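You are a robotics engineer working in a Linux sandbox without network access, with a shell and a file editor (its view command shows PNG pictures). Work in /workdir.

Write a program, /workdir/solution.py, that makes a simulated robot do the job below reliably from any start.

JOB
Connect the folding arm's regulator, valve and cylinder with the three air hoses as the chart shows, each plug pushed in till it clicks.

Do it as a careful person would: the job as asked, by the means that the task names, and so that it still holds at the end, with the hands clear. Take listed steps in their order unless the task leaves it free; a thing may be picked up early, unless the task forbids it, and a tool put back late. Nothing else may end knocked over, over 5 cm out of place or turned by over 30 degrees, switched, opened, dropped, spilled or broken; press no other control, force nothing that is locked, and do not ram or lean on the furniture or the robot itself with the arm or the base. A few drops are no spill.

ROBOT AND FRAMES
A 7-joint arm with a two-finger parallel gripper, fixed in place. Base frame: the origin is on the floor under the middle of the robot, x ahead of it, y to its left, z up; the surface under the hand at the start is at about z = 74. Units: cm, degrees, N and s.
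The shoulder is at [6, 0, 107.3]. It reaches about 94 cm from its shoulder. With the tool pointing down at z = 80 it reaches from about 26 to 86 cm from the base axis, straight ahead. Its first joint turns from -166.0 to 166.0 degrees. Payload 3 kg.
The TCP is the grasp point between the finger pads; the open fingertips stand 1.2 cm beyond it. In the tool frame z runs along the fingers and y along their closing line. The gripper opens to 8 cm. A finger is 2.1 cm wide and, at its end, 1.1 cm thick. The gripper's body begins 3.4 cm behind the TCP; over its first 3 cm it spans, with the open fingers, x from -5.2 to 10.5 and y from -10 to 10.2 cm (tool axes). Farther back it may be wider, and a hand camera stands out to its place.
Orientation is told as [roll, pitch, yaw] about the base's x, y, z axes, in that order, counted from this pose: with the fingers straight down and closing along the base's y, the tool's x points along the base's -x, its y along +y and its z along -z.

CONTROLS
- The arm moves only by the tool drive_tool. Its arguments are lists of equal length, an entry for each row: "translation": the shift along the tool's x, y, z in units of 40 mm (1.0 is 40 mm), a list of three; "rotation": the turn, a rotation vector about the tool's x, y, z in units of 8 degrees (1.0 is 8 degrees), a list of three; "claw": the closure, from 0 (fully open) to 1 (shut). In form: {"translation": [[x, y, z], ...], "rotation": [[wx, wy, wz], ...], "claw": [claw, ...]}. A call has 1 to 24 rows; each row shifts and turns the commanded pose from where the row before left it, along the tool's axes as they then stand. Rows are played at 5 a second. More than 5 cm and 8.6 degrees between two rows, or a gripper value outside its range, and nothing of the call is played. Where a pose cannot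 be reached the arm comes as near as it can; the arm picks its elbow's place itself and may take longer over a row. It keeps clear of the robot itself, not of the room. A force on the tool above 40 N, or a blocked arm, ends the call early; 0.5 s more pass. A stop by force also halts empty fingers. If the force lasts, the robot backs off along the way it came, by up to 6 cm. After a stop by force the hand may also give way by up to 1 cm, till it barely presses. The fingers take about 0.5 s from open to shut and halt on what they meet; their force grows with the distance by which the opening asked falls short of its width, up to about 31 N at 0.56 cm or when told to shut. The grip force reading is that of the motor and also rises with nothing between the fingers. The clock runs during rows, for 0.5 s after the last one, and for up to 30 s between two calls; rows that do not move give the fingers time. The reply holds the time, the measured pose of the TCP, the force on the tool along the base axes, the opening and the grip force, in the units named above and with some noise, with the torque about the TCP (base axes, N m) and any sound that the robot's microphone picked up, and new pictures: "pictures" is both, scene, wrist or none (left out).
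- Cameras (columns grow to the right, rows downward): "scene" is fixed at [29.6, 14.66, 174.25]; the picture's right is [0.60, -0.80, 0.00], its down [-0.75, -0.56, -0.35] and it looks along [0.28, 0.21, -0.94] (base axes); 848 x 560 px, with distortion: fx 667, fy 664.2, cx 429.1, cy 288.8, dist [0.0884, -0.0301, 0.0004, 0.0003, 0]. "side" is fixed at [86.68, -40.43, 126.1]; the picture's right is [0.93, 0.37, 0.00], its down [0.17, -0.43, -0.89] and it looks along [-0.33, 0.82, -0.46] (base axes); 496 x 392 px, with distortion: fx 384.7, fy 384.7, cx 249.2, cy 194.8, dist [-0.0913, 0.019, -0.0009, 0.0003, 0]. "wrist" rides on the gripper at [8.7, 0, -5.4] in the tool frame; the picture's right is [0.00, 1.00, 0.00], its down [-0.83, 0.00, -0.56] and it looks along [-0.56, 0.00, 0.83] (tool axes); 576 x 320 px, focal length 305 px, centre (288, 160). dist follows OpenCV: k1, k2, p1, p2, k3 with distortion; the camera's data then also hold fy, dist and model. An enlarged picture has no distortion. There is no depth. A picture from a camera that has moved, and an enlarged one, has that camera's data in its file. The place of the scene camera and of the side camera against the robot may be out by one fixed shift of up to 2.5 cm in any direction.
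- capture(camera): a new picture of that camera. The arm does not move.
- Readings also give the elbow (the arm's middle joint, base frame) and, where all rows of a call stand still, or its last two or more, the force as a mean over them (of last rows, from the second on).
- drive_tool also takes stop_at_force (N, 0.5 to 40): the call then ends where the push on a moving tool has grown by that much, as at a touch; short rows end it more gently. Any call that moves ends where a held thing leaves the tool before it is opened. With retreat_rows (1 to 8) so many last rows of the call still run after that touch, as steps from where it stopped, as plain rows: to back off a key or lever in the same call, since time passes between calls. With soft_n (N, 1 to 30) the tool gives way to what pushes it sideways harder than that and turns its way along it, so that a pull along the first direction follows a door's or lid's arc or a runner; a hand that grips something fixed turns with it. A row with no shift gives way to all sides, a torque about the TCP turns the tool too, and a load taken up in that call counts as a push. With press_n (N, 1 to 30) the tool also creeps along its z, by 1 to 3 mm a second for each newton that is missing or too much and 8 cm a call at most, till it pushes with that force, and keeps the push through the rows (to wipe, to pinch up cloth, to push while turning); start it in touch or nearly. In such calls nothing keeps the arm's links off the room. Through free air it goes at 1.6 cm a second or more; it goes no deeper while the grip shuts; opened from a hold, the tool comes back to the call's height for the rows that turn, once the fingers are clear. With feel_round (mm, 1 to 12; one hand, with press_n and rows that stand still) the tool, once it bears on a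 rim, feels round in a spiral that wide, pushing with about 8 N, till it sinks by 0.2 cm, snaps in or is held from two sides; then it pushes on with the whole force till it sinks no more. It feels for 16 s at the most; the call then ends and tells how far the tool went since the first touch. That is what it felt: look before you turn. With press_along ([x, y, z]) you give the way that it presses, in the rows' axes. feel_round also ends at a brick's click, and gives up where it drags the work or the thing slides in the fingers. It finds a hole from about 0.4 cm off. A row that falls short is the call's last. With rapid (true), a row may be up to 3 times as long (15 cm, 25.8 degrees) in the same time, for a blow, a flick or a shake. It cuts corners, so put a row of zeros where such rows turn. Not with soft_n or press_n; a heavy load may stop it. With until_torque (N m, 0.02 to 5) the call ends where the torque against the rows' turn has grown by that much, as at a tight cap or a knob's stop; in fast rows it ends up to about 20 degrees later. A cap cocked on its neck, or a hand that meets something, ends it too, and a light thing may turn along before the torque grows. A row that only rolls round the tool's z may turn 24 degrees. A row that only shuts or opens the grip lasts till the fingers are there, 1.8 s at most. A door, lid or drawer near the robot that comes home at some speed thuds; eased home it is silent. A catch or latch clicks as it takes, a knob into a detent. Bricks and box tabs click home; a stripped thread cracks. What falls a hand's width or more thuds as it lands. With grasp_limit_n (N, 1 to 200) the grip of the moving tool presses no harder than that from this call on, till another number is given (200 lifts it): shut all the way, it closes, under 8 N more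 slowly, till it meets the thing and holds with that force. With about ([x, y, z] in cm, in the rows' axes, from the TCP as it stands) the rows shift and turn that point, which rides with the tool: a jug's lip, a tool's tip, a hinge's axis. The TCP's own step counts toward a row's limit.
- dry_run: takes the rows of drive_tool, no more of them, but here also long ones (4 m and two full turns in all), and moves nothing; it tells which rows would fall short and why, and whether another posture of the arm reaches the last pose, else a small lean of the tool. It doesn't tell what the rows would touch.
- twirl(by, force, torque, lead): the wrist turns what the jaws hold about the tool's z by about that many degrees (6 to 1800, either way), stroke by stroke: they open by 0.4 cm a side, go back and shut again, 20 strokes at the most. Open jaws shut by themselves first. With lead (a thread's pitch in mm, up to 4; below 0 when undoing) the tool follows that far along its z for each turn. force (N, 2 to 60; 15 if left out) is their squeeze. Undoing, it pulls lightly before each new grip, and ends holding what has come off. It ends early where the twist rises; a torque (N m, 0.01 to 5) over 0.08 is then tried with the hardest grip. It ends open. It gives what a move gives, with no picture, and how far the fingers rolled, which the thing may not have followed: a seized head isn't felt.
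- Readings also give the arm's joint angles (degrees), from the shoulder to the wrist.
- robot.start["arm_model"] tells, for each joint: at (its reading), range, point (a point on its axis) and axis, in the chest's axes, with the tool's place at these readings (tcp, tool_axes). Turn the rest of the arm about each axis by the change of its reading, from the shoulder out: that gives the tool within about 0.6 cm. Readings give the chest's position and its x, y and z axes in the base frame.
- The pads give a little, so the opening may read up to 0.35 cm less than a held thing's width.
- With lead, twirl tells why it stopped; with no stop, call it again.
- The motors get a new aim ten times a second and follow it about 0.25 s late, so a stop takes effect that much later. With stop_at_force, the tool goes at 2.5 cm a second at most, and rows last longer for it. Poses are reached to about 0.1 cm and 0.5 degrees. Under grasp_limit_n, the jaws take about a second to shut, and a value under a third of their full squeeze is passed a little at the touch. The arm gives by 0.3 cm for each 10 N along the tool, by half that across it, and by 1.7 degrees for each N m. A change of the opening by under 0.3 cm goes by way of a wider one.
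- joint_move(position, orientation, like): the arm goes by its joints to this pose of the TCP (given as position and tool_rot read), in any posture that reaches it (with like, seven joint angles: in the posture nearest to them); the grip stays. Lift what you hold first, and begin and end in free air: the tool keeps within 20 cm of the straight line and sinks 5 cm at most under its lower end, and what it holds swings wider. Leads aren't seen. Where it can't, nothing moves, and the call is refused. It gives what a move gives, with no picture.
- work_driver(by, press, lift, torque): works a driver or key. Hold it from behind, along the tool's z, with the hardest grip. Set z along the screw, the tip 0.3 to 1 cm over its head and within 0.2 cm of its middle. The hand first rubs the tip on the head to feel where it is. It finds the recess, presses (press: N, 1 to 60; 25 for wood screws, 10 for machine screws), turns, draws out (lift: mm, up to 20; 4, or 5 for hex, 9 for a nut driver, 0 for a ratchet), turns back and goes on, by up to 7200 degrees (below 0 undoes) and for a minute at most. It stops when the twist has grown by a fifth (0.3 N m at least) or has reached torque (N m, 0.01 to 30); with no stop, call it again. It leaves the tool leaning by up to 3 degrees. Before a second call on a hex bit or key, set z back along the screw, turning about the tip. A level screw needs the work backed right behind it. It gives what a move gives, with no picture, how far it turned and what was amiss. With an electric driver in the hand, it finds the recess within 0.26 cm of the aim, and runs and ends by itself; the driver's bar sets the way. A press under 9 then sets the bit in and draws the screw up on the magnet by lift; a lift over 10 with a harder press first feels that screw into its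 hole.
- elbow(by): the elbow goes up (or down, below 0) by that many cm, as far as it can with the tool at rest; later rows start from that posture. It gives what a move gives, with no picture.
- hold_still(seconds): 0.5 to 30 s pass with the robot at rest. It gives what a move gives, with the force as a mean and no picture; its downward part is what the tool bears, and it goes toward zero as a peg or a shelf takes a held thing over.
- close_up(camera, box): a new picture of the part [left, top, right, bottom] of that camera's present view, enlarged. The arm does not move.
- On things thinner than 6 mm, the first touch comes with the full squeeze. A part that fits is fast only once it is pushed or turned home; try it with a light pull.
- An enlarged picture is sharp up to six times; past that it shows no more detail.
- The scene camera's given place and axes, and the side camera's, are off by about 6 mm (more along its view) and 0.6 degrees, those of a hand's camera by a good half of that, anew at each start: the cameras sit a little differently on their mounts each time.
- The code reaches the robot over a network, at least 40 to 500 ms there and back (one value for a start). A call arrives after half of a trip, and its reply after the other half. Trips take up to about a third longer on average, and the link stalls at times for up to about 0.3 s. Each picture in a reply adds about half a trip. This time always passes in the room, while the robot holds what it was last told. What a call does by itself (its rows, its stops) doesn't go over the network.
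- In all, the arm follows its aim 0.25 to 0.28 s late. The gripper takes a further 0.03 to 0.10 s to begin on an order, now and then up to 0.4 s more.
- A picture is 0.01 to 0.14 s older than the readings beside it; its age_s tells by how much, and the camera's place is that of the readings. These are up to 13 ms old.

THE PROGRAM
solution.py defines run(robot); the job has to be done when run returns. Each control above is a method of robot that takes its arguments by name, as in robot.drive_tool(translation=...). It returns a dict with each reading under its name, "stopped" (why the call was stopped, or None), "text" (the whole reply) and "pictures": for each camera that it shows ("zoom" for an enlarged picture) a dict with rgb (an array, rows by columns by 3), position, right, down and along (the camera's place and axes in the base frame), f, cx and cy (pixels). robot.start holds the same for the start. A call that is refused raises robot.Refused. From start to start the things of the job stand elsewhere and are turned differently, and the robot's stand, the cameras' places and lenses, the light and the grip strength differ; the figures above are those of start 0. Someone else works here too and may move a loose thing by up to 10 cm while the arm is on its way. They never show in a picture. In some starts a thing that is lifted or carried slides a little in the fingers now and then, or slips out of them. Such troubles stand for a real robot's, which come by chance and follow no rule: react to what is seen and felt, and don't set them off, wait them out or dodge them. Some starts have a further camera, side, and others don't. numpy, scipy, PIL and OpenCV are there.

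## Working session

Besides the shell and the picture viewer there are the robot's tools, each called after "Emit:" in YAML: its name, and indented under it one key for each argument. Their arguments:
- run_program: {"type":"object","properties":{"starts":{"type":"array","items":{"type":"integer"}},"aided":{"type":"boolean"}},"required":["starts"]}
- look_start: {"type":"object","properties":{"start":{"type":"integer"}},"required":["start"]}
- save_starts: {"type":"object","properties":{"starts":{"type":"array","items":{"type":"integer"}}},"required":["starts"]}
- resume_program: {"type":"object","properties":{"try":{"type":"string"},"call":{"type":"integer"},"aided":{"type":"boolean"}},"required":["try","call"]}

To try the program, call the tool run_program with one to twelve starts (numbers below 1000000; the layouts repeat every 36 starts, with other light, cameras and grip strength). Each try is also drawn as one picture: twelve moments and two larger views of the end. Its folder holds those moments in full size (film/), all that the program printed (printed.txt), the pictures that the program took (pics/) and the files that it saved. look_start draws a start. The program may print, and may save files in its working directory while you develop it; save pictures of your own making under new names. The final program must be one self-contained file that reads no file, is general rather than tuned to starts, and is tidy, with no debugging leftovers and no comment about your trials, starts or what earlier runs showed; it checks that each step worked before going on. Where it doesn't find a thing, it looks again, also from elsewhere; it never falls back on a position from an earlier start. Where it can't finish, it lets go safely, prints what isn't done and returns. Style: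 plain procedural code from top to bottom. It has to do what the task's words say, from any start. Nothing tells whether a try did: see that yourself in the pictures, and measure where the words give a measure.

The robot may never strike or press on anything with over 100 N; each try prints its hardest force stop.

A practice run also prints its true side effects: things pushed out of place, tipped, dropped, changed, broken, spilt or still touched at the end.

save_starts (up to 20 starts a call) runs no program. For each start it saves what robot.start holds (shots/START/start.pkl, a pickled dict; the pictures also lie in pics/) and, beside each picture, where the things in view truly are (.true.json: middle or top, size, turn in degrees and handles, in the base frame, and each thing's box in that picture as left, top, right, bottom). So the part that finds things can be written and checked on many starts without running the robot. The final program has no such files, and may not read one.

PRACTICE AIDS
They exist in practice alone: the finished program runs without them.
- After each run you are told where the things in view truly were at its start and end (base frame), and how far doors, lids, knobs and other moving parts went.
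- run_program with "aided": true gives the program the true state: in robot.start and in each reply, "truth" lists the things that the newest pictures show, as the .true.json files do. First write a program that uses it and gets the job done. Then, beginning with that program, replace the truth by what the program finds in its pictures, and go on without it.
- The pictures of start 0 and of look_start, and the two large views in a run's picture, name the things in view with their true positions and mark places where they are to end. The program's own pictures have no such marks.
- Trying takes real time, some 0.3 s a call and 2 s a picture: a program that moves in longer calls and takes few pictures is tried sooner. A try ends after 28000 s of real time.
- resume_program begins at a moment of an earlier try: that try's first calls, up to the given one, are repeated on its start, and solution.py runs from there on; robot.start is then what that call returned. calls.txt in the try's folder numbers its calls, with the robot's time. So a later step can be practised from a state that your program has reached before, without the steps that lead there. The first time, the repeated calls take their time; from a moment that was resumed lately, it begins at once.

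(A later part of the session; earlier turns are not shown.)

View /workdir/runs/043_start3632/film.png

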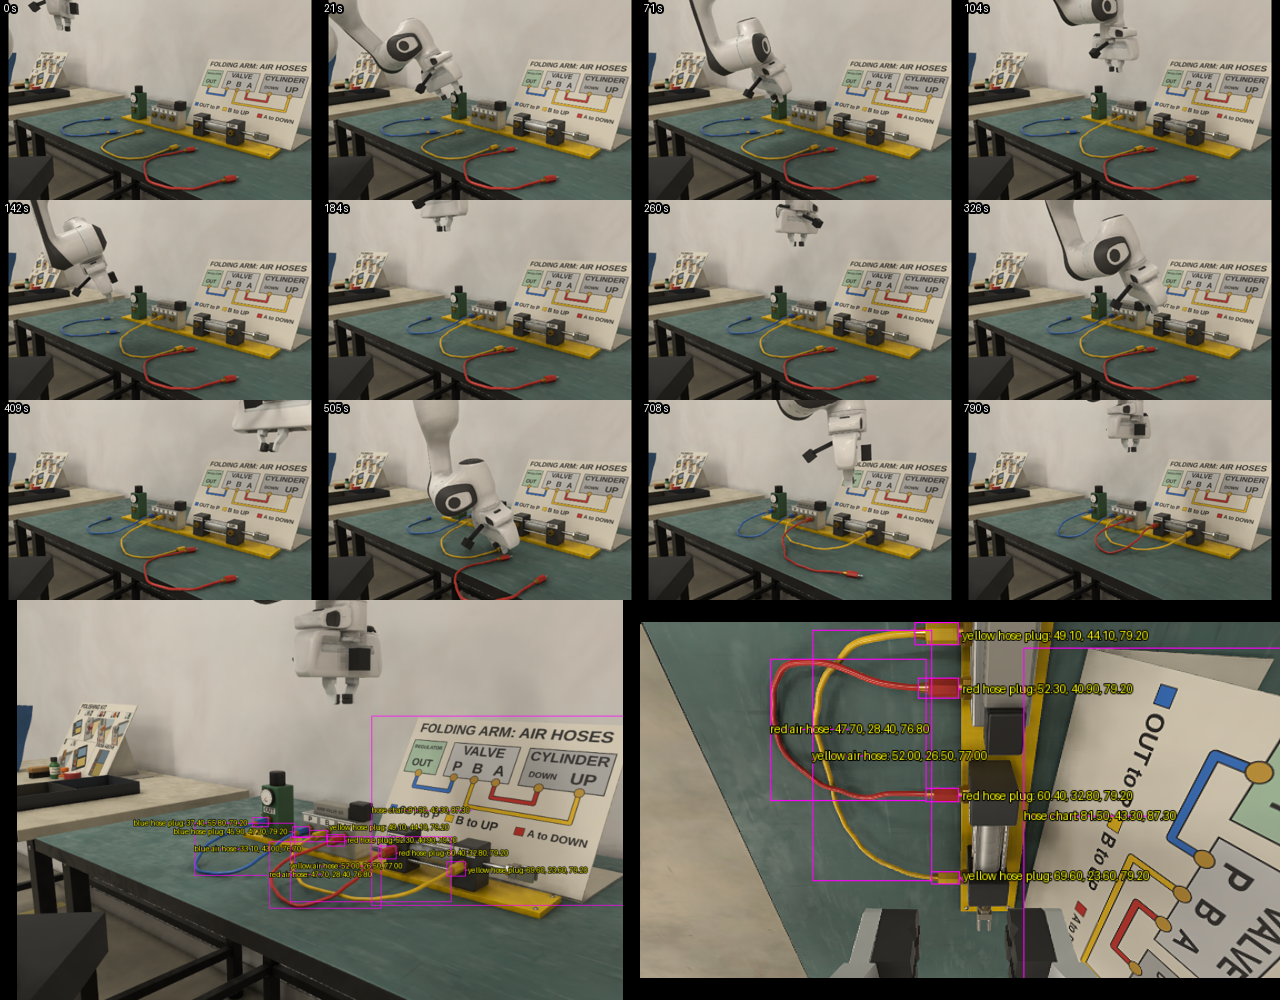

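```bash
cd /workdir && sed -n 1,420p solution.py
```

```text
"""Connect the regulator, the valve and the cylinder with the three air hoses.

The hand camera finds the rail and is calibrated on its six ports. From then on all is told in the
rail's frame: the origin is on the bench under the mouth of port B, x points into the ports, y to
the left and z up. A pose is [x, y, z, heading, tilt, roll] in cm and degrees; with a positive tilt
the fingers point forward and the camera hangs low behind them. A plug is [x, y, z, heading, pitch].

Each round looks the bench over and then does one thing: it pushes a plug into its port till it
clicks, or it draws a plug that the fingers can't get at into the open. When all six have clicked,
close-ups tell whether each sits right against its port, and one that doesn't is pressed again.
"""
import cv2
import numpy as np
from scipy.optimize import least_squares
from scipy.spatial import cKDTree
from scipy.spatial.transform import Rotation

# The chart: each hose with its left and its right port.
CHART = {"blue": ("OUT", "P"), "yellow": ("B", "UP"), "red": ("A", "DOWN")}
COLOURS = tuple(CHART)

# When each port has its turn, other things being equal: the valve's crowded ports come first.
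PORT_TURN = {"B": 0.0, "P": 0.3, "A": 0.4, "UP": 1.8, "OUT": 1.9, "DOWN": 2.0}
ROUNDS = 40

# The rail and what stands on it. Boxes are given by two corners.
BENCH_HEIGHT, BENCH_EDGE = 74.0, -30.0
PORT_Y = {"OUT": 16.5, "P": 4.5, "B": 0.0, "A": -4.5, "DOWN": -16.0, "UP": -29.0}
PORT_Z = 5.15
PLATE = np.array([[0.4, -41.5, 0.0], [9.4, 24.5, 0.8]])
FIXTURES = np.array([
    PLATE,
    [[1.0, 14.2, 0.8], [5.6, 18.8, 13.1]],     # regulator
    [[0.3, 14.5, 8.5], [1.0, 18.5, 12.5]],     # its gauge
    [[1.6, 14.8, 13.1], [5.0, 18.2, 16.6]],    # its knob
    [[2.5, 18.8, 4.3], [4.1, 21.6, 6.0]],      # its inlet
    [[1.0, -7.0, 0.8], [5.6, 7.0, 8.4]],       # valve
    [[1.6, -7.8, 8.4], [5.0, 5.0, 11.4]],      # its solenoid
    [[1.0, -41.0, 0.8], [5.8, -14.0, 8.4]],    # cylinder
    [[10.0, -45.0, 0.0], [40.0, 28.0, 27.0]],  # where the chart stands
] + [[[0.0, y - 1.0, PORT_Z - 1.0], [1.0, y + 1.0, PORT_Z + 1.1]] for y in PORT_Y.values()])

# The tilts at which the hand clears what stands over each port, the best first.
PORT_TILTS = {"OUT": (30,), "P": (22, 16, 30), "B": (22, 16, 30), "A": (22, 16, 30),
              "DOWN": (20, 12, 6, 30), "UP": (20, 12, 6, 30)}

# A plug, measured from the middle of its hexagon along its axis.
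HEX_HALF, HEX_FLAT, TIP = 1.35, 0.74, 2.75
PLUG_PARTS = ((0.0, 1.35, 0.8), (-1.8, 0.5, 0.42), (-2.8, 0.6, 0.33))    # middle, half length, radius
GRIP_BACK = 0.55
SKEW = 18.0    # so far the shutting fingers can turn a plug into line with them
PLUG_WIDTH, HOSE_WIDTH = 1.5, 0.5    # as the fingers read them

# The arm in the base frame, and the hand in the tool frame.
SHOULDER = np.array([6.0, 0.0, 107.3])
UPPER_ARM, FOREARM = 32.66, 39.28
FINGERS_DOWN = np.diag([-1.0, 1.0, -1.0])
CAMERA_PLACE = np.array([8.7, 0.0, -5.35])
CAMERA_AXES = np.array([[0.0, 1.0, 0.0], [-0.8275, 0.0, -0.5614], [-0.5614, 0.0, 0.8275]])
HAND_BODY = np.array([
    [[-1.9, -10.2, -4.6], [1.9, 10.2, -3.4]],
    [[-2.9, -10.2, -12.0], [2.9, 10.2, -4.6]],
    [[-4.1, -7.0, -8.4], [-1.9, 7.0, -3.9]],
    [[-4.8, -7.0, -8.4], [-2.8, 7.0, -4.7]],
    [[-5.3, -1.5, -8.4], [-2.8, 1.5, -4.7]],
    [[2.9, -1.5, -9.0], [11.2, 1.5, -6.6]],
    [[7.0, -1.4, -6.6], [9.8, 1.4, -5.1]],
    [[-6.0, -6.0, -28.0], [6.0, 6.0, -12.0]],
])
FINGER_ROW = 244    # below this row the fingers are in the hand camera's picture
FULL_GAP = 8.0
TRAVEL_Z, CARRY_Z, DRAG_LIFT = 24.0, 8.3, 2.0
UP = np.array([0.0, 0.0, 1.0])
AHEAD = np.array([1.0, 0.0, 0.0])


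# ---------------------------------------------------------------- geometry

def turn(heading, tilt=0.0, roll=0.0):
    """The axes (columns) of a frame whose x points along the heading and rises by the tilt."""
    return Rotation.from_euler("ZYX", [heading, -tilt, roll], degrees=True).as_matrix()


def tool_axes(pose):
    return turn(*pose[3:]) @ FINGERS_DOWN


def shifted(pose, by):
    return np.r_[pose[:3] + by, pose[3:]]


def wrapped(heading):
    """The heading in the range through which the wrist can turn."""
    return (heading + 150.0) % 360.0 - 150.0


def port_mouth(port):
    return np.array([0.0, PORT_Y[port], PORT_Z])


def seat(port):
    """The plug as it sits when it is home in this port."""
    return np.r_[port_mouth(port) - HEX_HALF * AHEAD, 0.0, 0.0]


def in_frame_of(plug, points):
    return (points - plug[:3]) @ turn(plug[3], plug[4])


def box_distance(points, box):
    """The signed distance of points from a box."""
    beyond = np.maximum(box[0] - points, points - box[1])
    return np.linalg.norm(np.maximum(beyond, 0.0), axis=-1) + np.minimum(beyond.max(axis=-1), 0.0)


def in_base(bot, pose):
    """A pose as the robot tells it: position, and roll, pitch and yaw."""
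    angles = Rotation.from_matrix(bot["axes"] @ turn(*pose[3:])).as_euler("xyz", degrees=True)
    return bot["origin"] + bot["axes"] @ pose[:3], angles


def corner(a, b, opposite):
    """The angle between the sides a and b of a triangle."""
    return np.degrees(np.arccos(np.clip((a ** 2 + b ** 2 - opposite ** 2) / (2.0 * a * b), -1.0, 1.0)))


def joint_guess(bot, pose):
    """Roughly the joint angles at this pose, with the elbow straight up."""
    along = bot["axes"] @ tool_axes(pose)[:, 2]
    flange = bot["origin"] + bot["axes"] @ pose[:3] - 20.7 * along - SHOULDER
    bearing = np.degrees(np.arctan2(flange[1], flange[0]))
    lean = np.degrees(np.arctan2(along @ turn(bearing)[:, 0], -along[2]))
    wrist = flange - 8.8 * turn(bearing, lean)[:, 0]
    span = np.linalg.norm(wrist)
    shoulder = np.degrees(np.arccos(wrist[2] / span)) - corner(UPPER_ARM, span, FOREARM) - 14.6
    elbow = 206.8 - corner(UPPER_ARM, FOREARM, span)
    yaw = np.degrees(np.arctan2(bot["axes"][1, 0], bot["axes"][0, 0])) + pose[3]
    return [bearing, shoulder, 0.0, elbow, 0.0, 180.0 - shoulder - elbow - lean, bearing - yaw]


def joint_room(bot, pose):
    """How many degrees the elbow and the wrist have to spare at this pose."""
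    joints = joint_guess(bot, pose)
    return min(joints[3] - 42.0, 157.0 - joints[3], joints[5] + 28.0, joints[6] + 198.0, 108.0 - joints[6])


# ---------------------------------------------------------------- moving

def take_reply(bot, reply):
    bot["reply"] = reply
    bot["heard"] += " " + str(reply.get("heard") or "")
    return reply


def tool_pose(bot):
    reply = bot["reply"]
    place = bot["axes"].T @ (np.array(reply["position"]) - bot["origin"])
    axes = bot["axes"].T @ Rotation.from_euler("xyz", reply["tool_rot"], degrees=True).as_matrix()
    heading, pitch, roll = Rotation.from_matrix(axes).as_euler("ZYX", degrees=True)
    return np.r_[place, wrapped(heading), -pitch, roll]


def row_between(here, there):
    """The translation and the rotation of the row for drive_tool that leads from here to there."""
    axes = tool_axes(here)
    spin = Rotation.from_matrix(axes.T @ tool_axes(there)).as_rotvec(degrees=True)
    return (axes.T @ (there[:3] - here[:3]) / 4.0).tolist(), (spin / 8.0).tolist()


def move(bot, *poses, step=4.0, rest=0, **options):
    """Go through the poses in straight lines. Tells whether the arm got to the end."""
    way = [tool_pose(bot)]
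    for goal in poses:
        change = goal - way[-1]
        count = int(max(np.linalg.norm(change[:3]) / step, np.linalg.norm(change[3:]) / 6.5)) + 1
        way += list(np.linspace(way[-1], goal, count + 1)[1:])
    way += way[-1:] * rest
    for first in range(0, len(way) - 1, 24):
        part = way[first:first + 25]
        shifts, turns = zip(*map(row_between, part, part[1:]))
        reply = take_reply(bot, bot["robot"].drive_tool(
            translation=list(shifts), rotation=list(turns), claw=[bot["claw"]] * len(shifts), **options))
        miss = tool_pose(bot) - part[-1]
        if reply["stopped"] or np.linalg.norm(miss[:3]) > 1.2 or np.abs(miss[3:]).max() > 5.0:
            return False
    return True


def drawn_in(bot, pose):
    """The pose, drawn in toward the robot as far as it is out of reach."""
    inward = (bot["axes"].T @ (SHOULDER - bot["origin"]) - pose[:3]) * [1.0, 1.0, 0.0]
    for _ in range(40):
        if joint_guess(bot, pose)[3] > 53.0:
            break
        pose = shifted(pose, inward / np.linalg.norm(inward))
    return pose


def aloft(bot, pose):
    """The pose over this one from which the hand can go anywhere."""
    return drawn_in(bot, np.r_[pose[:2], TRAVEL_Z, pose[3], min(pose[4], 5.0), 0.0])


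def wrist_over(bot):
    """Whether the wrist has turned over. The hand can then only go up if it tilts forward."""
    joints = bot["reply"]["joint angles"]
    return abs(joints[4]) > 90.0 and joints[5] < 0.0


def wound(bot):
    """How far the arm has wound its shoulder or its wrist round."""
    joints = bot["reply"]["joint angles"]
    return max(abs(joints[2]), abs(joints[4]) - 20.0)


def rise(bot):
    """Take the empty hand up. A hose that hangs on it is shed by turning to one side."""
    for swing in (70.0, -140.0, 70.0, 0.0):
        here = tool_pose(bot)
        top = np.r_[here[:2], TRAVEL_Z, here[3], 50.0, 0.0] if wrist_over(bot) else aloft(bot, here)
        over_rail = np.r_[here[:2], max(here[2], 12.0), here[3:]]
        if here[2] > TRAVEL_Z - 1.0 or move(bot, over_rail, top, stop_at_force=4):
            break
        here = tool_pose(bot)
        if here[2] > 11.0 and bot["reply"]["stopped"]:
            lower = np.r_[min(here[0], -4.0), here[1], max(here[2] - 4.0, 11.0), here[3:]]
            move(bot, lower, lower + [-4.0, 0.0, 0.0, swing, 0.0, 0.0], stop_at_force=8)
    if wound(bot) > 28.0:
        unwind(bot)


def unwind(bot):
    """Bring the arm back to its plain posture, high over the bench."""
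    here = tool_pose(bot)
    clear = np.array([-14.0, np.clip(here[1], -20.0, 15.0), 38.0])
    move(bot, np.r_[clear, here[3], 70.0 if wrist_over(bot) else here[4], 0.0])
    plain = np.r_[clear, 0.0, 0.0, 0.0]
    position, angles = in_base(bot, plain)
    try:
        take_reply(bot, bot["robot"].joint_move(
            position=position.tolist(), orientation=angles.tolist(), like=joint_guess(bot, plain)))
    except bot["robot"].Refused:
        print("The arm could not be unwound; going on as it is.")


def settle_on(bot, pose, within=0.08, **options):
    """Take out what the arm's friction leaves of the way to a pose close by."""
    for _ in range(3):
        miss = pose - tool_pose(bot)
        if np.linalg.norm(miss[:3]) < within and np.abs(miss[3:]).max() < 0.8:
            break
        if not move(bot, pose - 0.25 * miss, **options):
            return False
    return True


def set_gap(bot, gap):
    """Open or shut the fingers where they stand, and tell the opening that they then have."""
    bot["claw"] = float(np.clip(1.0 - gap / FULL_GAP, 0.0, 1.0))
    still = [[0.0, 0.0, 0.0]] * 3
    reply = bot["robot"].drive_tool(translation=still, rotation=still, claw=[bot["claw"]] * 3)
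    return take_reply(bot, reply)["finger_gap"]


# ---------------------------------------------------------------- cameras

def make_view(bot, picture, on_hand=True):
    """A picture with its camera in the working frame, and the hand camera's mount put right."""
    axes = np.array([picture["right"], picture["down"], picture["along"]], float) @ bot["axes"]
    view = {
        "rgb": np.asarray(picture["rgb"]),
        "place": bot["axes"].T @ (np.asarray(picture["position"], float) - bot["origin"]),
        "axes": axes,
        "focal": np.array([picture["f"], picture.get("fy", picture["f"])], float),
        "centre": np.array([picture["cx"], picture["cy"]], float) - 0.5,
        "dist": np.asarray(picture.get("dist", np.zeros(5)), float),
    }
    return remounted(view, bot["mount"]) if on_hand else view


def remounted(view, mount):
    """The view of a camera that is shifted and turned on its mount, along its own axes."""
    axes = Rotation.from_rotvec(mount[3:], degrees=True).as_matrix().T @ view["axes"]
    return dict(view, place=view["place"] + mount[:3] @ view["axes"], axes=axes)


def project(view, points):
    """The pixels of points, and their depths."""
    local = (points - view["place"]) @ view["axes"].T
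    depth = local[..., 2]
    flat = local[..., :2] / np.maximum(depth, 0.1)[..., None]
    if view["dist"].any():
        square = np.minimum((flat ** 2).sum(axis=-1, keepdims=True), 1.5)
        flat = flat * (1.0 + view["dist"][0] * square + view["dist"][1] * square ** 2)
    return flat * view["focal"] + view["centre"], depth


def sample(view, image, points):
    """What an image of this view holds at a grid of points; 0 outside the picture."""
    pixels = project(view, points)[0].astype(np.float32)
    return cv2.remap(image, pixels[..., 0], pixels[..., 1], cv2.INTER_LINEAR)


def ramp(values, low, high):
    return np.clip((values - low) / (high - low), 0.0, 1.0)


def colour_maps(rgb):
    """For each hose colour, how much each pixel has it, from 0 to 1."""
    def over_half(strength, least):
        peak = np.clip(cv2.dilate(strength, np.ones((5, 5))), least, 1.35 * least)
        return ramp(strength / peak, 0.4, 0.75)

    r, g, b = np.moveaxis(rgb.astype(np.float32) + 5.0, 2, 0)
    redness, yellowness = (r - g) / (r + g), (g - b) / (g + b)
    return {
        "blue": over_half(0.03 - yellowness, 0.23),
        "red": over_half(redness + 0.1, 0.45) * (1.0 - ramp(yellowness, 0.2, 0.32)),
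        "yellow": over_half(yellowness - 0.03, 0.36) * ramp(redness, -0.14, -0.06),
    }


def aiming_pose(bot, target, heading, tilt, roll, distance, low=0.0):
    """The pose from which the hand camera sees the target, that far below its picture's middle."""
    axes = turn(heading, tilt, roll) @ FINGERS_DOWN
    sight = axes @ (CAMERA_AXES[2] + low * CAMERA_AXES[1])
    place = target - distance * sight / np.linalg.norm(sight) - axes @ CAMERA_PLACE
    return drawn_in(bot, np.r_[place, heading, tilt, roll])


def hand_view(bot):
    return make_view(bot, bot["robot"].capture(camera="wrist")["pictures"]["wrist"])


def view_from(bot, pose):
    for _ in range(2):
        if wound(bot) > 75.0:
            rise(bot)
        if move(bot, pose, rest=2) or wound(bot) <= 75.0:
            break
    return hand_view(bot)


# ---------------------------------------------------------------- finding the rail

def set_frame(bot, place, heading):
    """Make the frame at this place and heading, told in the working frame, the working frame."""
    bot["origin"] = bot["origin"] + bot["axes"] @ place
    bot["axes"] = bot["axes"] @ turn(heading)


def find_plate(view, middle, span, cell, headings):
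    """The best fit of the yellow plate on the bench: its score, and the rail frame that it gives."""
    yellow = colour_maps(view["rgb"])["yellow"]
    steps = np.arange(-span, span, cell)
    grid = np.stack(np.meshgrid(steps, steps, [0.7], indexing="ij"), axis=-1)[:, :, 0]
    width, length = np.round((PLATE[1, :2] - PLATE[0, :2]) / cell).astype(int) | 1
    rim = 2 * int(2.5 / cell)
    best = (-1.0, None, None)
    for heading in headings:
        points = grid @ turn(heading).T + middle
        seen = sample(view, yellow, points)
        inner = cv2.blur(seen, (length, width), borderType=cv2.BORDER_CONSTANT)
        outer = cv2.blur(seen, (length + rim, width + rim), borderType=cv2.BORDER_CONSTANT)
        around = outer * (length + rim) * (width + rim) / (length * width) - inner
        score = inner - 1.5 * around
        at = np.unravel_index(score.argmax(), score.shape)
        if score[at] > best[0]:
            best = (score[at], points[at] - turn(heading) @ np.r_[PLATE.mean(axis=0)[:2], 0.7], heading)
    return best


def spot_rail(bot, sweep):
    """Set the rough rail frame from the fixed cameras or, with sweep, from a look round with the
    hand camera. Tells whether the rail was seen."""
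    bot["origin"], bot["axes"] = BENCH_HEIGHT * UP, np.eye(3)
    fixed = [name for name in ("scene", "side") if name in bot["robot"].start["pictures"]]
    for source in (30.0, 0.0, -30.0, -60.0, 60.0) if sweep else fixed:
        if sweep:
            view = view_from(bot, np.r_[turn(source) @ [48.0, 0.0, 42.0], source, 0.0, 0.0])
        else:
            view = make_view(bot, bot["robot"].capture(camera=source)["pictures"][source], False)
        score, place, heading = find_plate(
            view, np.array([55.0, 0.0, 0.0]), 100.0, 0.7, np.arange(-90.0, 90.0, 2.5))
        if score > 0.3:
            if turn(heading)[:, 0] @ place < 0.0:
                place = place + 2.0 * turn(heading) @ np.r_[PLATE.mean(axis=0)[:2], 0.0]
                heading += 180.0
            set_frame(bot, place, heading)
            return True
    return False


def find_bore(view, guess, span):
    """The pixel of the port's mouth near a guess, and how well it matches: a dark bore, a grey
    ring and a brass face."""
    cell, half = 0.04, 19
    count = half + int(span / cell)
    steps = np.arange(-count, count + 1) * cell
    face = guess + np.stack(np.meshgrid([0.0], steps, steps, indexing="ij"), axis=-1)[0]
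    patch = sample(view, view["rgb"].astype(np.float32), face)
    radius = np.hypot(*np.mgrid[-half:half + 1, -half:half + 1])[..., None] * cell
    bore, ring = ramp(radius, 0.32, 0.36), ramp(radius, 0.40, 0.44)
    pattern = (1 - bore) * [25, 28, 28] + (bore - ring) * [125, 125, 120] + ring * [105, 80, 20]
    blur = 0.9 * np.linalg.norm(guess - view["place"]) / view["focal"][0] / cell
    pattern = cv2.GaussianBlur(pattern.astype(np.float32), (0, 0), blur)
    disc = np.repeat(radius < 0.72, 3, axis=2).astype(np.float32)
    match = cv2.matchTemplate(patch, pattern, cv2.TM_CCOEFF_NORMED, mask=disc)
    match = np.nan_to_num(match, nan=0.0, posinf=0.0, neginf=0.0)
    i, j = np.add(np.unravel_index(match[1:-1, 1:-1].argmax(), np.subtract(match.shape, 2)), 1)
    offsets = [0.5 * (a - c) / min(a - 2 * b + c, -1e-6)
               for a, b, c in (match[i - 1:i + 2, j], match[i, j - 1:j + 2])]
    found = face[i + half, j + half] + np.r_[0.0, np.clip(offsets, -1.0, 1.0)] * cell
    return project(view, found)[0], match[i, j]


def fit_ports(views, guess, span):
    """Fit the rail frame (place, heading) and the camera's mount to the ports in the views.
    Gives these ten numbers, the count of sightings that agree, and their scatter in pixels."""
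    def as_seen(view, unknowns):
```

```bash
cd /workdir && sed -n 420,800p solution.py
```

```text
    def as_seen(view, unknowns):
        view = remounted(view, unknowns[4:])
        axes = turn(unknowns[3])
        return dict(view, place=(view["place"] - unknowns[:3]) @ axes, axes=view["axes"] @ axes)

    sightings = []
    for index, view in enumerate(views):
        view = as_seen(view, guess)
        for port in PORT_Y:
            (u, v), _ = project(view, port_mouth(port))
            sight = port_mouth(port) - view["place"]
            if 20 < u < 556 and 20 < v < FINGER_ROW and sight[0] > 0.55 * np.linalg.norm(sight):
                pixel, match = find_bore(view, port_mouth(port), span)
                if match > 0.6:
                    sightings.append((index, port_mouth(port), pixel))
    if len(sightings) < 3:
        return guess, 0, np.inf

    def misses(unknowns):
        seen = [as_seen(view, unknowns) for view in views]
        errors = [project(seen[index], mouth)[0] - pixel for index, mouth, pixel in sightings]
        return np.r_[np.ravel(errors), 0.3 * unknowns[4:], 0.05 * unknowns[:4]]

    fit = least_squares(misses, guess, loss="soft_l1", f_scale=0.3)
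    errors = np.linalg.norm(fit.fun[:-10].reshape(-1, 2), axis=1)
    return fit.x, int((errors < 1.0).sum()), float(np.median(errors))


def measure_rail(bot, variant):
    """Refine the rail frame from above, then calibrate it and the camera's mount on the ports."""
    rise(bot)
    middle = np.array([4.0, -8.0, 0.0])
    for _ in range(3):
        view = view_from(bot, aiming_pose(bot, middle, 0.0, -5.0, 0.0, 50.0 + 3.0 * variant))
        score, place, heading = find_plate(view, middle, 55.0, 0.25, np.arange(-10.0, 10.1, 0.5))
        if score < 0.25:
            return False
        set_frame(bot, place, heading)
        if np.linalg.norm(place) < 7.0:
            break
    looks = [(-22.0, 15.0, 22.0, 0.0), (0.0, 30.0, 20.0, 0.0), (0.0, 0.0, 18.0, 22.0),
             (0.0, 0.0, 0.0, 0.0), (0.0, 0.0, 28.0, 0.0), (0.0, 0.0, 18.0, -22.0),
             (0.0, -30.0, 20.0, 0.0), (10.0, 0.0, 20.0, 0.0)]
    views = []
    for y, heading, tilt, roll in looks:
        target = np.array([0.0, y + variant, PORT_Z])
        pose = aiming_pose(bot, target, heading, tilt, roll, 25.0 + variant, low=0.1)
        views.append(view_from(bot, pose))
    unknowns = np.zeros(10)
    for span in (1.6, 0.6, 0.3):
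        unknowns, count, scatter = fit_ports(views, unknowns, span)
    if count < 16 or scatter > 0.5:
        return False
    set_frame(bot, unknowns[:3], unknowns[3])
    bot["mount"] = unknowns[4:]
    return True


# ---------------------------------------------------------------- finding hoses and plugs

def sight_lines(view, pixels):
    """The directions in which the hand camera sees these pixels."""
    flat = (pixels - view["centre"]) / view["focal"]
    lines = np.concatenate([flat, np.ones_like(flat[..., :1])], axis=-1) @ view["axes"]
    return lines / np.linalg.norm(lines, axis=-1, keepdims=True)


def read_colours(view):
    """Add to a view, for each colour: where it shows, where it could be told at all, how many
    pixels deep each pixel lies within it, and how far the view is free of the rail."""
    maps = colour_maps(view["rgb"])
    in_sight = np.ones(view["rgb"].shape[:2], np.float32)
    in_sight[FINGER_ROW:] = 0.0
    lines = sight_lines(view, np.indices(in_sight.shape[::-1]).T).astype(np.float32) + 1e-9
    reach = np.full_like(in_sight, 500.0)
    for low, high in (FIXTURES + [[-0.1], [0.1]] - view["place"]).astype(np.float32):
        enters = np.maximum(np.minimum(low / lines, high / lines).max(axis=-1), 0.0)
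        leaves = np.maximum(low / lines, high / lines).min(axis=-1)
        reach = np.where(enters < leaves, np.minimum(reach, enters), reach)
    off_rail = in_sight * (reach == 500.0)
    free = reach * (lines @ view["axes"][2])
    maps["yellow"] = maps["yellow"] * off_rail
    for colour in COLOURS:
        own = maps[colour] * in_sight
        others = cv2.dilate(np.max([maps[c] for c in COLOURS if c != colour], axis=0), np.ones((3, 3)))
        bridged = np.minimum(cv2.morphologyEx(own, cv2.MORPH_CLOSE, np.ones((9, 9))), others)
        solid = cv2.resize(np.maximum(own, bridged), None, fx=3, fy=3) > 0.5
        inside = cv2.distanceTransform(solid.astype(np.uint8), cv2.DIST_L2, 5) / 3.0
        told = np.where(own > 0.5, 1.0, (1.0 - others) * (off_rail if colour == "yellow" else in_sight))
        view[colour] = np.dstack([own, told, inside[1::3, 1::3], free]).astype(np.float32)
    return view


def carve(views):
    """For each colour, the points over the bench that have it in all views that show them: rows of
    x, y, z and the half width of the thing there."""
    xs, ys, heights = np.arange(-48.0, 12.0, 0.25), np.arange(-68.0, 54.0, 0.25), np.arange(0.35, 8.0, 0.4)
    ground = np.stack(np.meshgrid(xs, ys, [0.0]), axis=-1)[:, :, 0]
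    total, count, against = np.zeros((3, len(COLOURS), len(heights)) + ground.shape[:2], np.float32)
    for view in views:
        on_ground = ((ground - view["place"]) @ view["axes"].T).astype(np.float32)
        for level, height in enumerate(heights):
            right, down, depth = cv2.split(on_ground + np.float32(height * view["axes"][:, 2]))
            size = np.maximum(depth, 0.1) / np.float32(view["focal"][0])
            u, v = right / size + np.float32(view["centre"][0]), down / size + np.float32(view["centre"][1])
            for index, colour in enumerate(COLOURS):
                own, told, inside, free = cv2.split(cv2.remap(view[colour], u, v, cv2.INTER_LINEAR))
                told = told * (free > depth - 1.0)
                total[index, level] += told * inside * size
                count[index, level] += told
                against[index, level] += told * (1.0 - own)
    enough = count > np.where(heights < 1.3, 1.6, 2.6)[:, None, None]
    widths = np.where(enough & (against < 0.2 * count + 0.1), total / np.maximum(count, 1.0), 0.0)
    clouds = {}
    for colour, width in zip(COLOURS, widths):
        level = (width - 0.012 * heights[:, None, None]).argmax(axis=0)
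        width = np.take_along_axis(width, level[None], axis=0)[0]
        clouds[colour] = np.dstack([ground[..., :2], heights[level], width])[width > 0.1]
    return clouds


def plug_outline(plug, place, lines):
    """By how much lines of sight miss a plug [x, y, z, heading, pitch] and the root of its hose."""
    axes = turn(plug[3], plug[4])
    start, lines = (place - plug[:3]) @ axes, lines @ axes
    across = np.maximum(np.hypot(lines[:, 1], lines[:, 2]), 0.05)
    nearest = start - ((lines[:, 1:] @ start[1:]) / across ** 2)[:, None] * lines
    off_axis = np.hypot(nearest[:, 1], nearest[:, 2])
    misses = []
    for middle, half, radius in PLUG_PARTS:
        chord = np.sqrt(np.maximum(radius ** 2 - off_axis ** 2, 1e-3))
        past_end = (np.abs(nearest[:, 0] - middle) - half) * across - chord * np.abs(lines[:, 0])
        misses.append(np.maximum(off_axis - radius, past_end))
    return np.min(misses, axis=0), nearest[:, 0]


def patches_around(views, colour, point):
    """The pixels round a point in each view: camera, lines of sight, colour, weight, pixel size."""
    patches = []
    for view in views:
        pixel, depth = project(view, point)
        size = max(depth, 3.0) / view["focal"][0]
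        steps = np.arange(-3.8, 3.8, max(size, 0.1)) / size
        pixels = (pixel + np.stack(np.meshgrid(steps, steps), axis=-1)).astype(np.float32)
        own, told, _, free = cv2.remap(view[colour], pixels, None, cv2.INTER_LINEAR).reshape(-1, 4).T
        told = told * np.maximum(free > depth - 3.0, own > 0.5)
        lines = sight_lines(view, pixels.reshape(-1, 2))
        patches.append((view["place"], lines[told > 0.05], own[told > 0.05], told[told > 0.05], max(size, 0.1)))
    return patches


def outline_errors(plug, patches):
    """For each patch, how its pixels differ from the plug's outline, and the weight of those near it."""
    for place, lines, own, told, size in patches:
        miss, along = plug_outline(plug, place, lines)
        told = told * (1.0 - ramp(-along, 2.6, 3.0))
        yield (ramp(-miss, -size, size) - own) * told, told * (miss < 0.35) * size ** 2


def misfit(plug, patches):
    return sum((errors ** 2).sum() for errors, _ in outline_errors(plug, patches))


def faults(plug, patches):
    """For each patch that shows the plug, the share of its outline that does not agree."""
    return [np.average(np.abs(errors), weights=near) for errors, near in outline_errors(plug, patches)
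            if near.sum() > 3.0]


def fit_plug(patches, guess):
    """The plug that fits the patches best and does not dip into the bench."""
    def misses(plug):
        dip = max(HEX_FLAT + HEX_HALF * abs(np.sin(np.radians(plug[4]))) - plug[2] - 0.04, 0.0)
        outline = [errors for errors, _ in outline_errors(plug, patches)]
        return np.concatenate(outline + [[0.05 * plug[4], 60.0 * dip]])

    return least_squares(misses, guess, x_scale=[0.1, 0.1, 0.1, 3.0, 3.0], max_nfev=20, ftol=1e-4).x


def find_plugs(views, colour, cloud):
    """The plugs of a colour that lie about, the best fit first."""
    found = []
    thick = cloud[cloud[:, 3] > 0.5]
    for port in PORT_Y:
        thick = thick[np.linalg.norm(thick[:, :3] - seat(port)[:3], axis=1) > 2.4]
    for _ in range(6):
        if len(thick) == 0:
            break
        spot = thick[thick[:, 3].argmax(), :3]
        thick = thick[np.linalg.norm(thick[:, :2] - spot[:2], axis=1) > 1.6]
        patches = patches_around(views, colour, spot)
        guesses = [np.r_[spot, heading, 0.0] for heading in range(-150, 210, 15)]
        plug = fit_plug(patches, min(guesses, key=lambda guess: misfit(guess, patches)))
        shares = faults(plug, patches)
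        if len(shares) >= 2 and np.mean(shares) < 0.2 and all(
                np.linalg.norm(plug[:3] - seat(port)[:3]) > 1.8 for port in PORT_Y):
            found.append((np.mean(shares), plug))
    plugs = []
    for _, plug in sorted(found, key=lambda entry: entry[0]):
        if all(np.linalg.norm(plug[:3] - other[:3]) > 1.4 for other in plugs):
            plugs.append(plug)
    return plugs


def plug_in_port(views, colour, port):
    """The plug that the views show in this port, however far in, or None."""
    patches = patches_around(views, colour, seat(port)[:3])
    guesses = [seat(port) - [out, 0.0, 0.0, 0.0, 0.0] for out in np.arange(-0.2, 1.5, 0.1)]
    plug = min(guesses, key=lambda guess: misfit(guess, patches))
    shares = faults(plug, patches)
    if not shares or np.median(shares) > 0.41:
        return None
    return plug - [0.2 * (colour == "yellow"), 0.0, 0.0, 0.0, 0.0]    # the brass port merges with yellow


def survey(bot, variant):
    """Look the bench over: the views, the hoses' points, the plugs in ports and those lying about.
    Each variant looks from other places."""
    rise(bot)
    back, aside, farther = ((0.0, 0.0, 0.0), (-8.0, 4.0, 8.0), (3.0, -5.0, -3.0))[variant % 3]
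    looks = [(0.0, -16.0, -90.0, 0.0), (-15.0, -40.0, -10.0, -15.0), (-15.0, -17.0, 0.0, -3.0),
             (-15.0, 5.0, 0.0, -25.0), (-15.0, 30.0, 5.0, -5.0), (0.0, 14.0, 90.0, 0.0)]
    views = []
    for x, y, heading, tilt in looks:
        target = np.array([x + back * (x < 0.0), y + aside, 0.0])
        pose = aiming_pose(bot, target, heading, tilt, 0.0, 44.0 + farther, low=-0.1)
        views.append(read_colours(view_from(bot, pose)))
    scene = {"views": views, "clouds": carve(views), "in_port": {}, "loose": {}}
    for colour, ports in CHART.items():
        for port in ports:
            plug = plug_in_port(views, colour, port)
            if plug is not None:
                scene["in_port"][port] = plug
        missing = sum(port not in scene["in_port"] for port in ports)
        scene["loose"][colour] = find_plugs(views, colour, scene["clouds"][colour])[:missing]
    return scene


def gap_at_port(view, port):
    """The length of bare grey nipple that a close-up shows between a plug and its port."""
    cell = 0.02
    strip = np.meshgrid(np.arange(-1.6, 0.4, cell), np.linspace(-0.2, 0.2, 9), [0.0])
    rgb = sample(view, view["rgb"].astype(np.float32), port_mouth(port) + np.stack(strip, axis=-1)[:, :, 0])
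    chroma = np.ptp(rgb, axis=-1).mean(axis=0)
    full = min(np.median(chroma[:15]), np.median(chroma[-12:])) + 1.0
    blend = 0.035 if port in CHART["blue"] else 0.0    # blue and brass blur into grey where they meet
    return cell * (1.0 - ramp(chroma / full, 0.35, 0.65)).sum() - blend


def ports_gaping(bot):
    """The ports whose plugs are not right home, from close-ups taken along the rail."""
    gaping = []
    for y, heading, ports in ((7.0, 90.0, ("OUT", "P", "B")), (-17.0, -90.0, ("A", "DOWN", "UP"))):
        view = view_from(bot, aiming_pose(bot, np.array([0.0, y, PORT_Z]), heading, 0.0, 0.0, 38.0))
        for port in ports:
            u, v = np.clip(project(view, port_mouth(port))[0], [48, 27], [528, 293]).astype(int).tolist()
            reply = bot["robot"].close_up(camera="wrist", box=[u - 48, v - 27, u + 48, v + 27])
            if gap_at_port(make_view(bot, reply["pictures"]["zoom"]), port) > 0.06:
                gaping.append(port)
    return gaping


# ---------------------------------------------------------------- choosing what to do

def box_points(box):
    """Points all over the faces of a box."""
    steps = [np.linspace(low, high, int((high - low) / 0.7) + 2) for low, high in box.T]
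    points = np.stack(np.meshgrid(*steps), axis=-1).reshape(-1, 3)
    return points[box_distance(points, box) > -0.01]


def rigid_points(ports):
    """Points on what the hand must not touch: the rail and the plugs in these ports."""
    plugs = [np.array([[-3.7, PORT_Y[port] - 0.85, 0.0], [0.0, PORT_Y[port] + 0.85, PORT_Z + 0.85]])
             for port in ports]
    points = np.concatenate([box_points(box) for box in list(FIXTURES) + plugs])
    return points[points[:, 0] < 16.0]


def finger_boxes(gap):
    """The fingers at this opening, with the room between them."""
    return [np.array([[-1.05, -gap / 2 - thick, top], [1.05, gap / 2 + thick, end]])
            for thick, top, end in ((1.1, -0.7, 1.2), (1.8, -2.0, -0.7), (2.6, -3.4, -2.0))]


def clearance(pose, boxes, points):
    """The least distance of points from boxes of the hand at this pose."""
    local = (points - pose[:3]) @ tool_axes(pose)
    local = local[(np.abs(local[:, :2]) < 14.0).all(axis=1)]
    return min(box_distance(local, box).min(initial=3.0) for box in boxes)


def hose_points(clouds, colour, held, length=4.0):
    """Points on the hoses and plugs around a place that is to be held, and under them down to the
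    bench, without that place itself."""
    parts = []
    for other, cloud in clouds.items():
        cloud = cloud[np.linalg.norm(cloud[:, :2] - held[:2], axis=1) < 15.0]
        along, aside, above = in_frame_of(held, cloud[:, :3]).T
        width = 1.4 + 0.6 * np.maximum(above, 0.0) if other == colour else 0.85
        cloud = cloud[(np.abs(aside) > width) | (np.abs(along) > length) | (above > 2.5)]
        tops = cloud[:, :3] + cloud[:, 3:] * UP
        parts += [(tops - drop * UP)[tops[:, 2] > drop] for drop in np.arange(0.0, 8.0, 0.8)]
    return np.concatenate(parts)


def grip_pose(thing, tilt, back):
    """The pose for holding a plug or a hose that far behind this place, the fingertips just off
    the bench where it lies on it."""
    lean = np.radians(abs(tilt))
    tips = 1.2 * np.cos(lean) + 1.05 * np.sin(lean)
    place = thing[:3] - back * turn(thing[3], thing[4])[:, 0]
    return np.r_[place[:2], tips + 0.2 + max(place[2] - HEX_FLAT, 0.0), wrapped(thing[3]), tilt, 0.0]


def grip_room(bot, pose, gap, rigid, soft):
    """How much room the hand has to come down to this pose; below 0 it has too little."""
    fingers = finger_boxes(gap)
    if clearance(pose, fingers + list(HAND_BODY), rigid) < 0.25 or pose[4] > 32.0 + 4.0 * (pose[2] - 1.8):
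        return -9.0
    joints = min(joint_room(bot, shifted(pose, height * UP)) for height in (0.0, 7.0))
    return min(clearance(pose, fingers[:1], soft), clearance(pose, HAND_BODY, soft) + 1.6, 0.2 * joints, 0.6)


def plug_grip(plug, tilt, skew=0.0):
    """The pose for holding a plug with the hand at this tilt and skew against it."""
    return grip_pose(plug + [0.0, 0.0, 0.0, skew, 0.0], tilt + plug[4], GRIP_BACK)


def best_style(bot, plug, port, rigid, soft):
    """The best tilt, skew and opening to take a plug with for this port, and the room that they leave."""
    styles = []
    for rank, tilt in enumerate(PORT_TILTS[port]):
        for skew, gap in ((0.0, 3.2), (0.0, 2.4), (SKEW, 3.2), (-SKEW, 3.2)):
            room = grip_room(bot, plug_grip(plug, tilt, skew), gap, rigid, soft) - 0.2 * bool(skew)
            merit = room + (room > 0.0) - 0.1 * rank + 0.3 * gap - 0.6 * bool(skew)
            styles.append((merit, {"tilt": tilt, "skew": skew, "gap": gap, "room": room}))
    return max(styles, key=lambda entry: entry[0])[1]


def level(plug):
    """The plug, laid flat where it lies on the bench as far as the pictures can tell."""
    return np.r_[plug[:2], HEX_FLAT, plug[3], 0.0] if plug[2] < 0.84 else plug


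def pinned(scene, colour):
    """Whether another hose lies across this one."""
    own = scene["clouds"][colour][:, :3]
    for plug in list(scene["in_port"].values()) + sum(scene["loose"].values(), []):
        own = own[np.linalg.norm(own[:, :2] - plug[:2], axis=1) > 3.5]
    for other, cloud in scene["clouds"].items():
        if other != colour and len(own) and len(cloud):
            apart, nearest = cKDTree(cloud[:, :2]).query(own[:, :2])
            pairs = np.stack([own, cloud[nearest, :3]])[:, apart < 0.55]
            points = np.c_[pairs[..., :2].mean(axis=0), np.maximum(pairs[..., 2].max(axis=0), 0.9)][None]
            if points.size and np.mean([sample(view, view[other][..., 0] - view[colour][..., 0], points)
                                        for view in scene["views"]]) > 0.1:
                return True
    return False


def open_jobs(bot, scene):
    """The plugs that lie about, each with the port that it goes to and its best grip."""
    jobs = []
    for colour, ports in CHART.items():
        ports = [port for port in ports if port not in scene["in_port"]]
        plugs = sorted(scene["loose"][colour], key=lambda plug: -plug[1])
        if len(plugs) == 1 and plugs[0][1] < scene["clouds"][colour][:, 1].mean():
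            ports.reverse()
        for plug, port in zip(map(level, plugs), ports):
            style = best_style(bot, plug, port, scene["rigid"], hose_points(scene["clouds"], colour, plug))
            if abs(wrapped(plug[3])) > 120.0:    # turned round in the hand, it could curl its hose
                style["room"] = 0.0
            jobs.append(dict(style, colour=colour, plug=plug, port=port, last=len(ports) == 1,
                             pinned=pinned(scene, colour)))
    return jobs


def lies_over_tip(clouds, colour, plug):
    """Whether another hose passes the plug's tip, so that the plug would lift it."""
    tip = plug[:2] + (TIP - 0.6) * turn(plug[3])[:2, 0]
```

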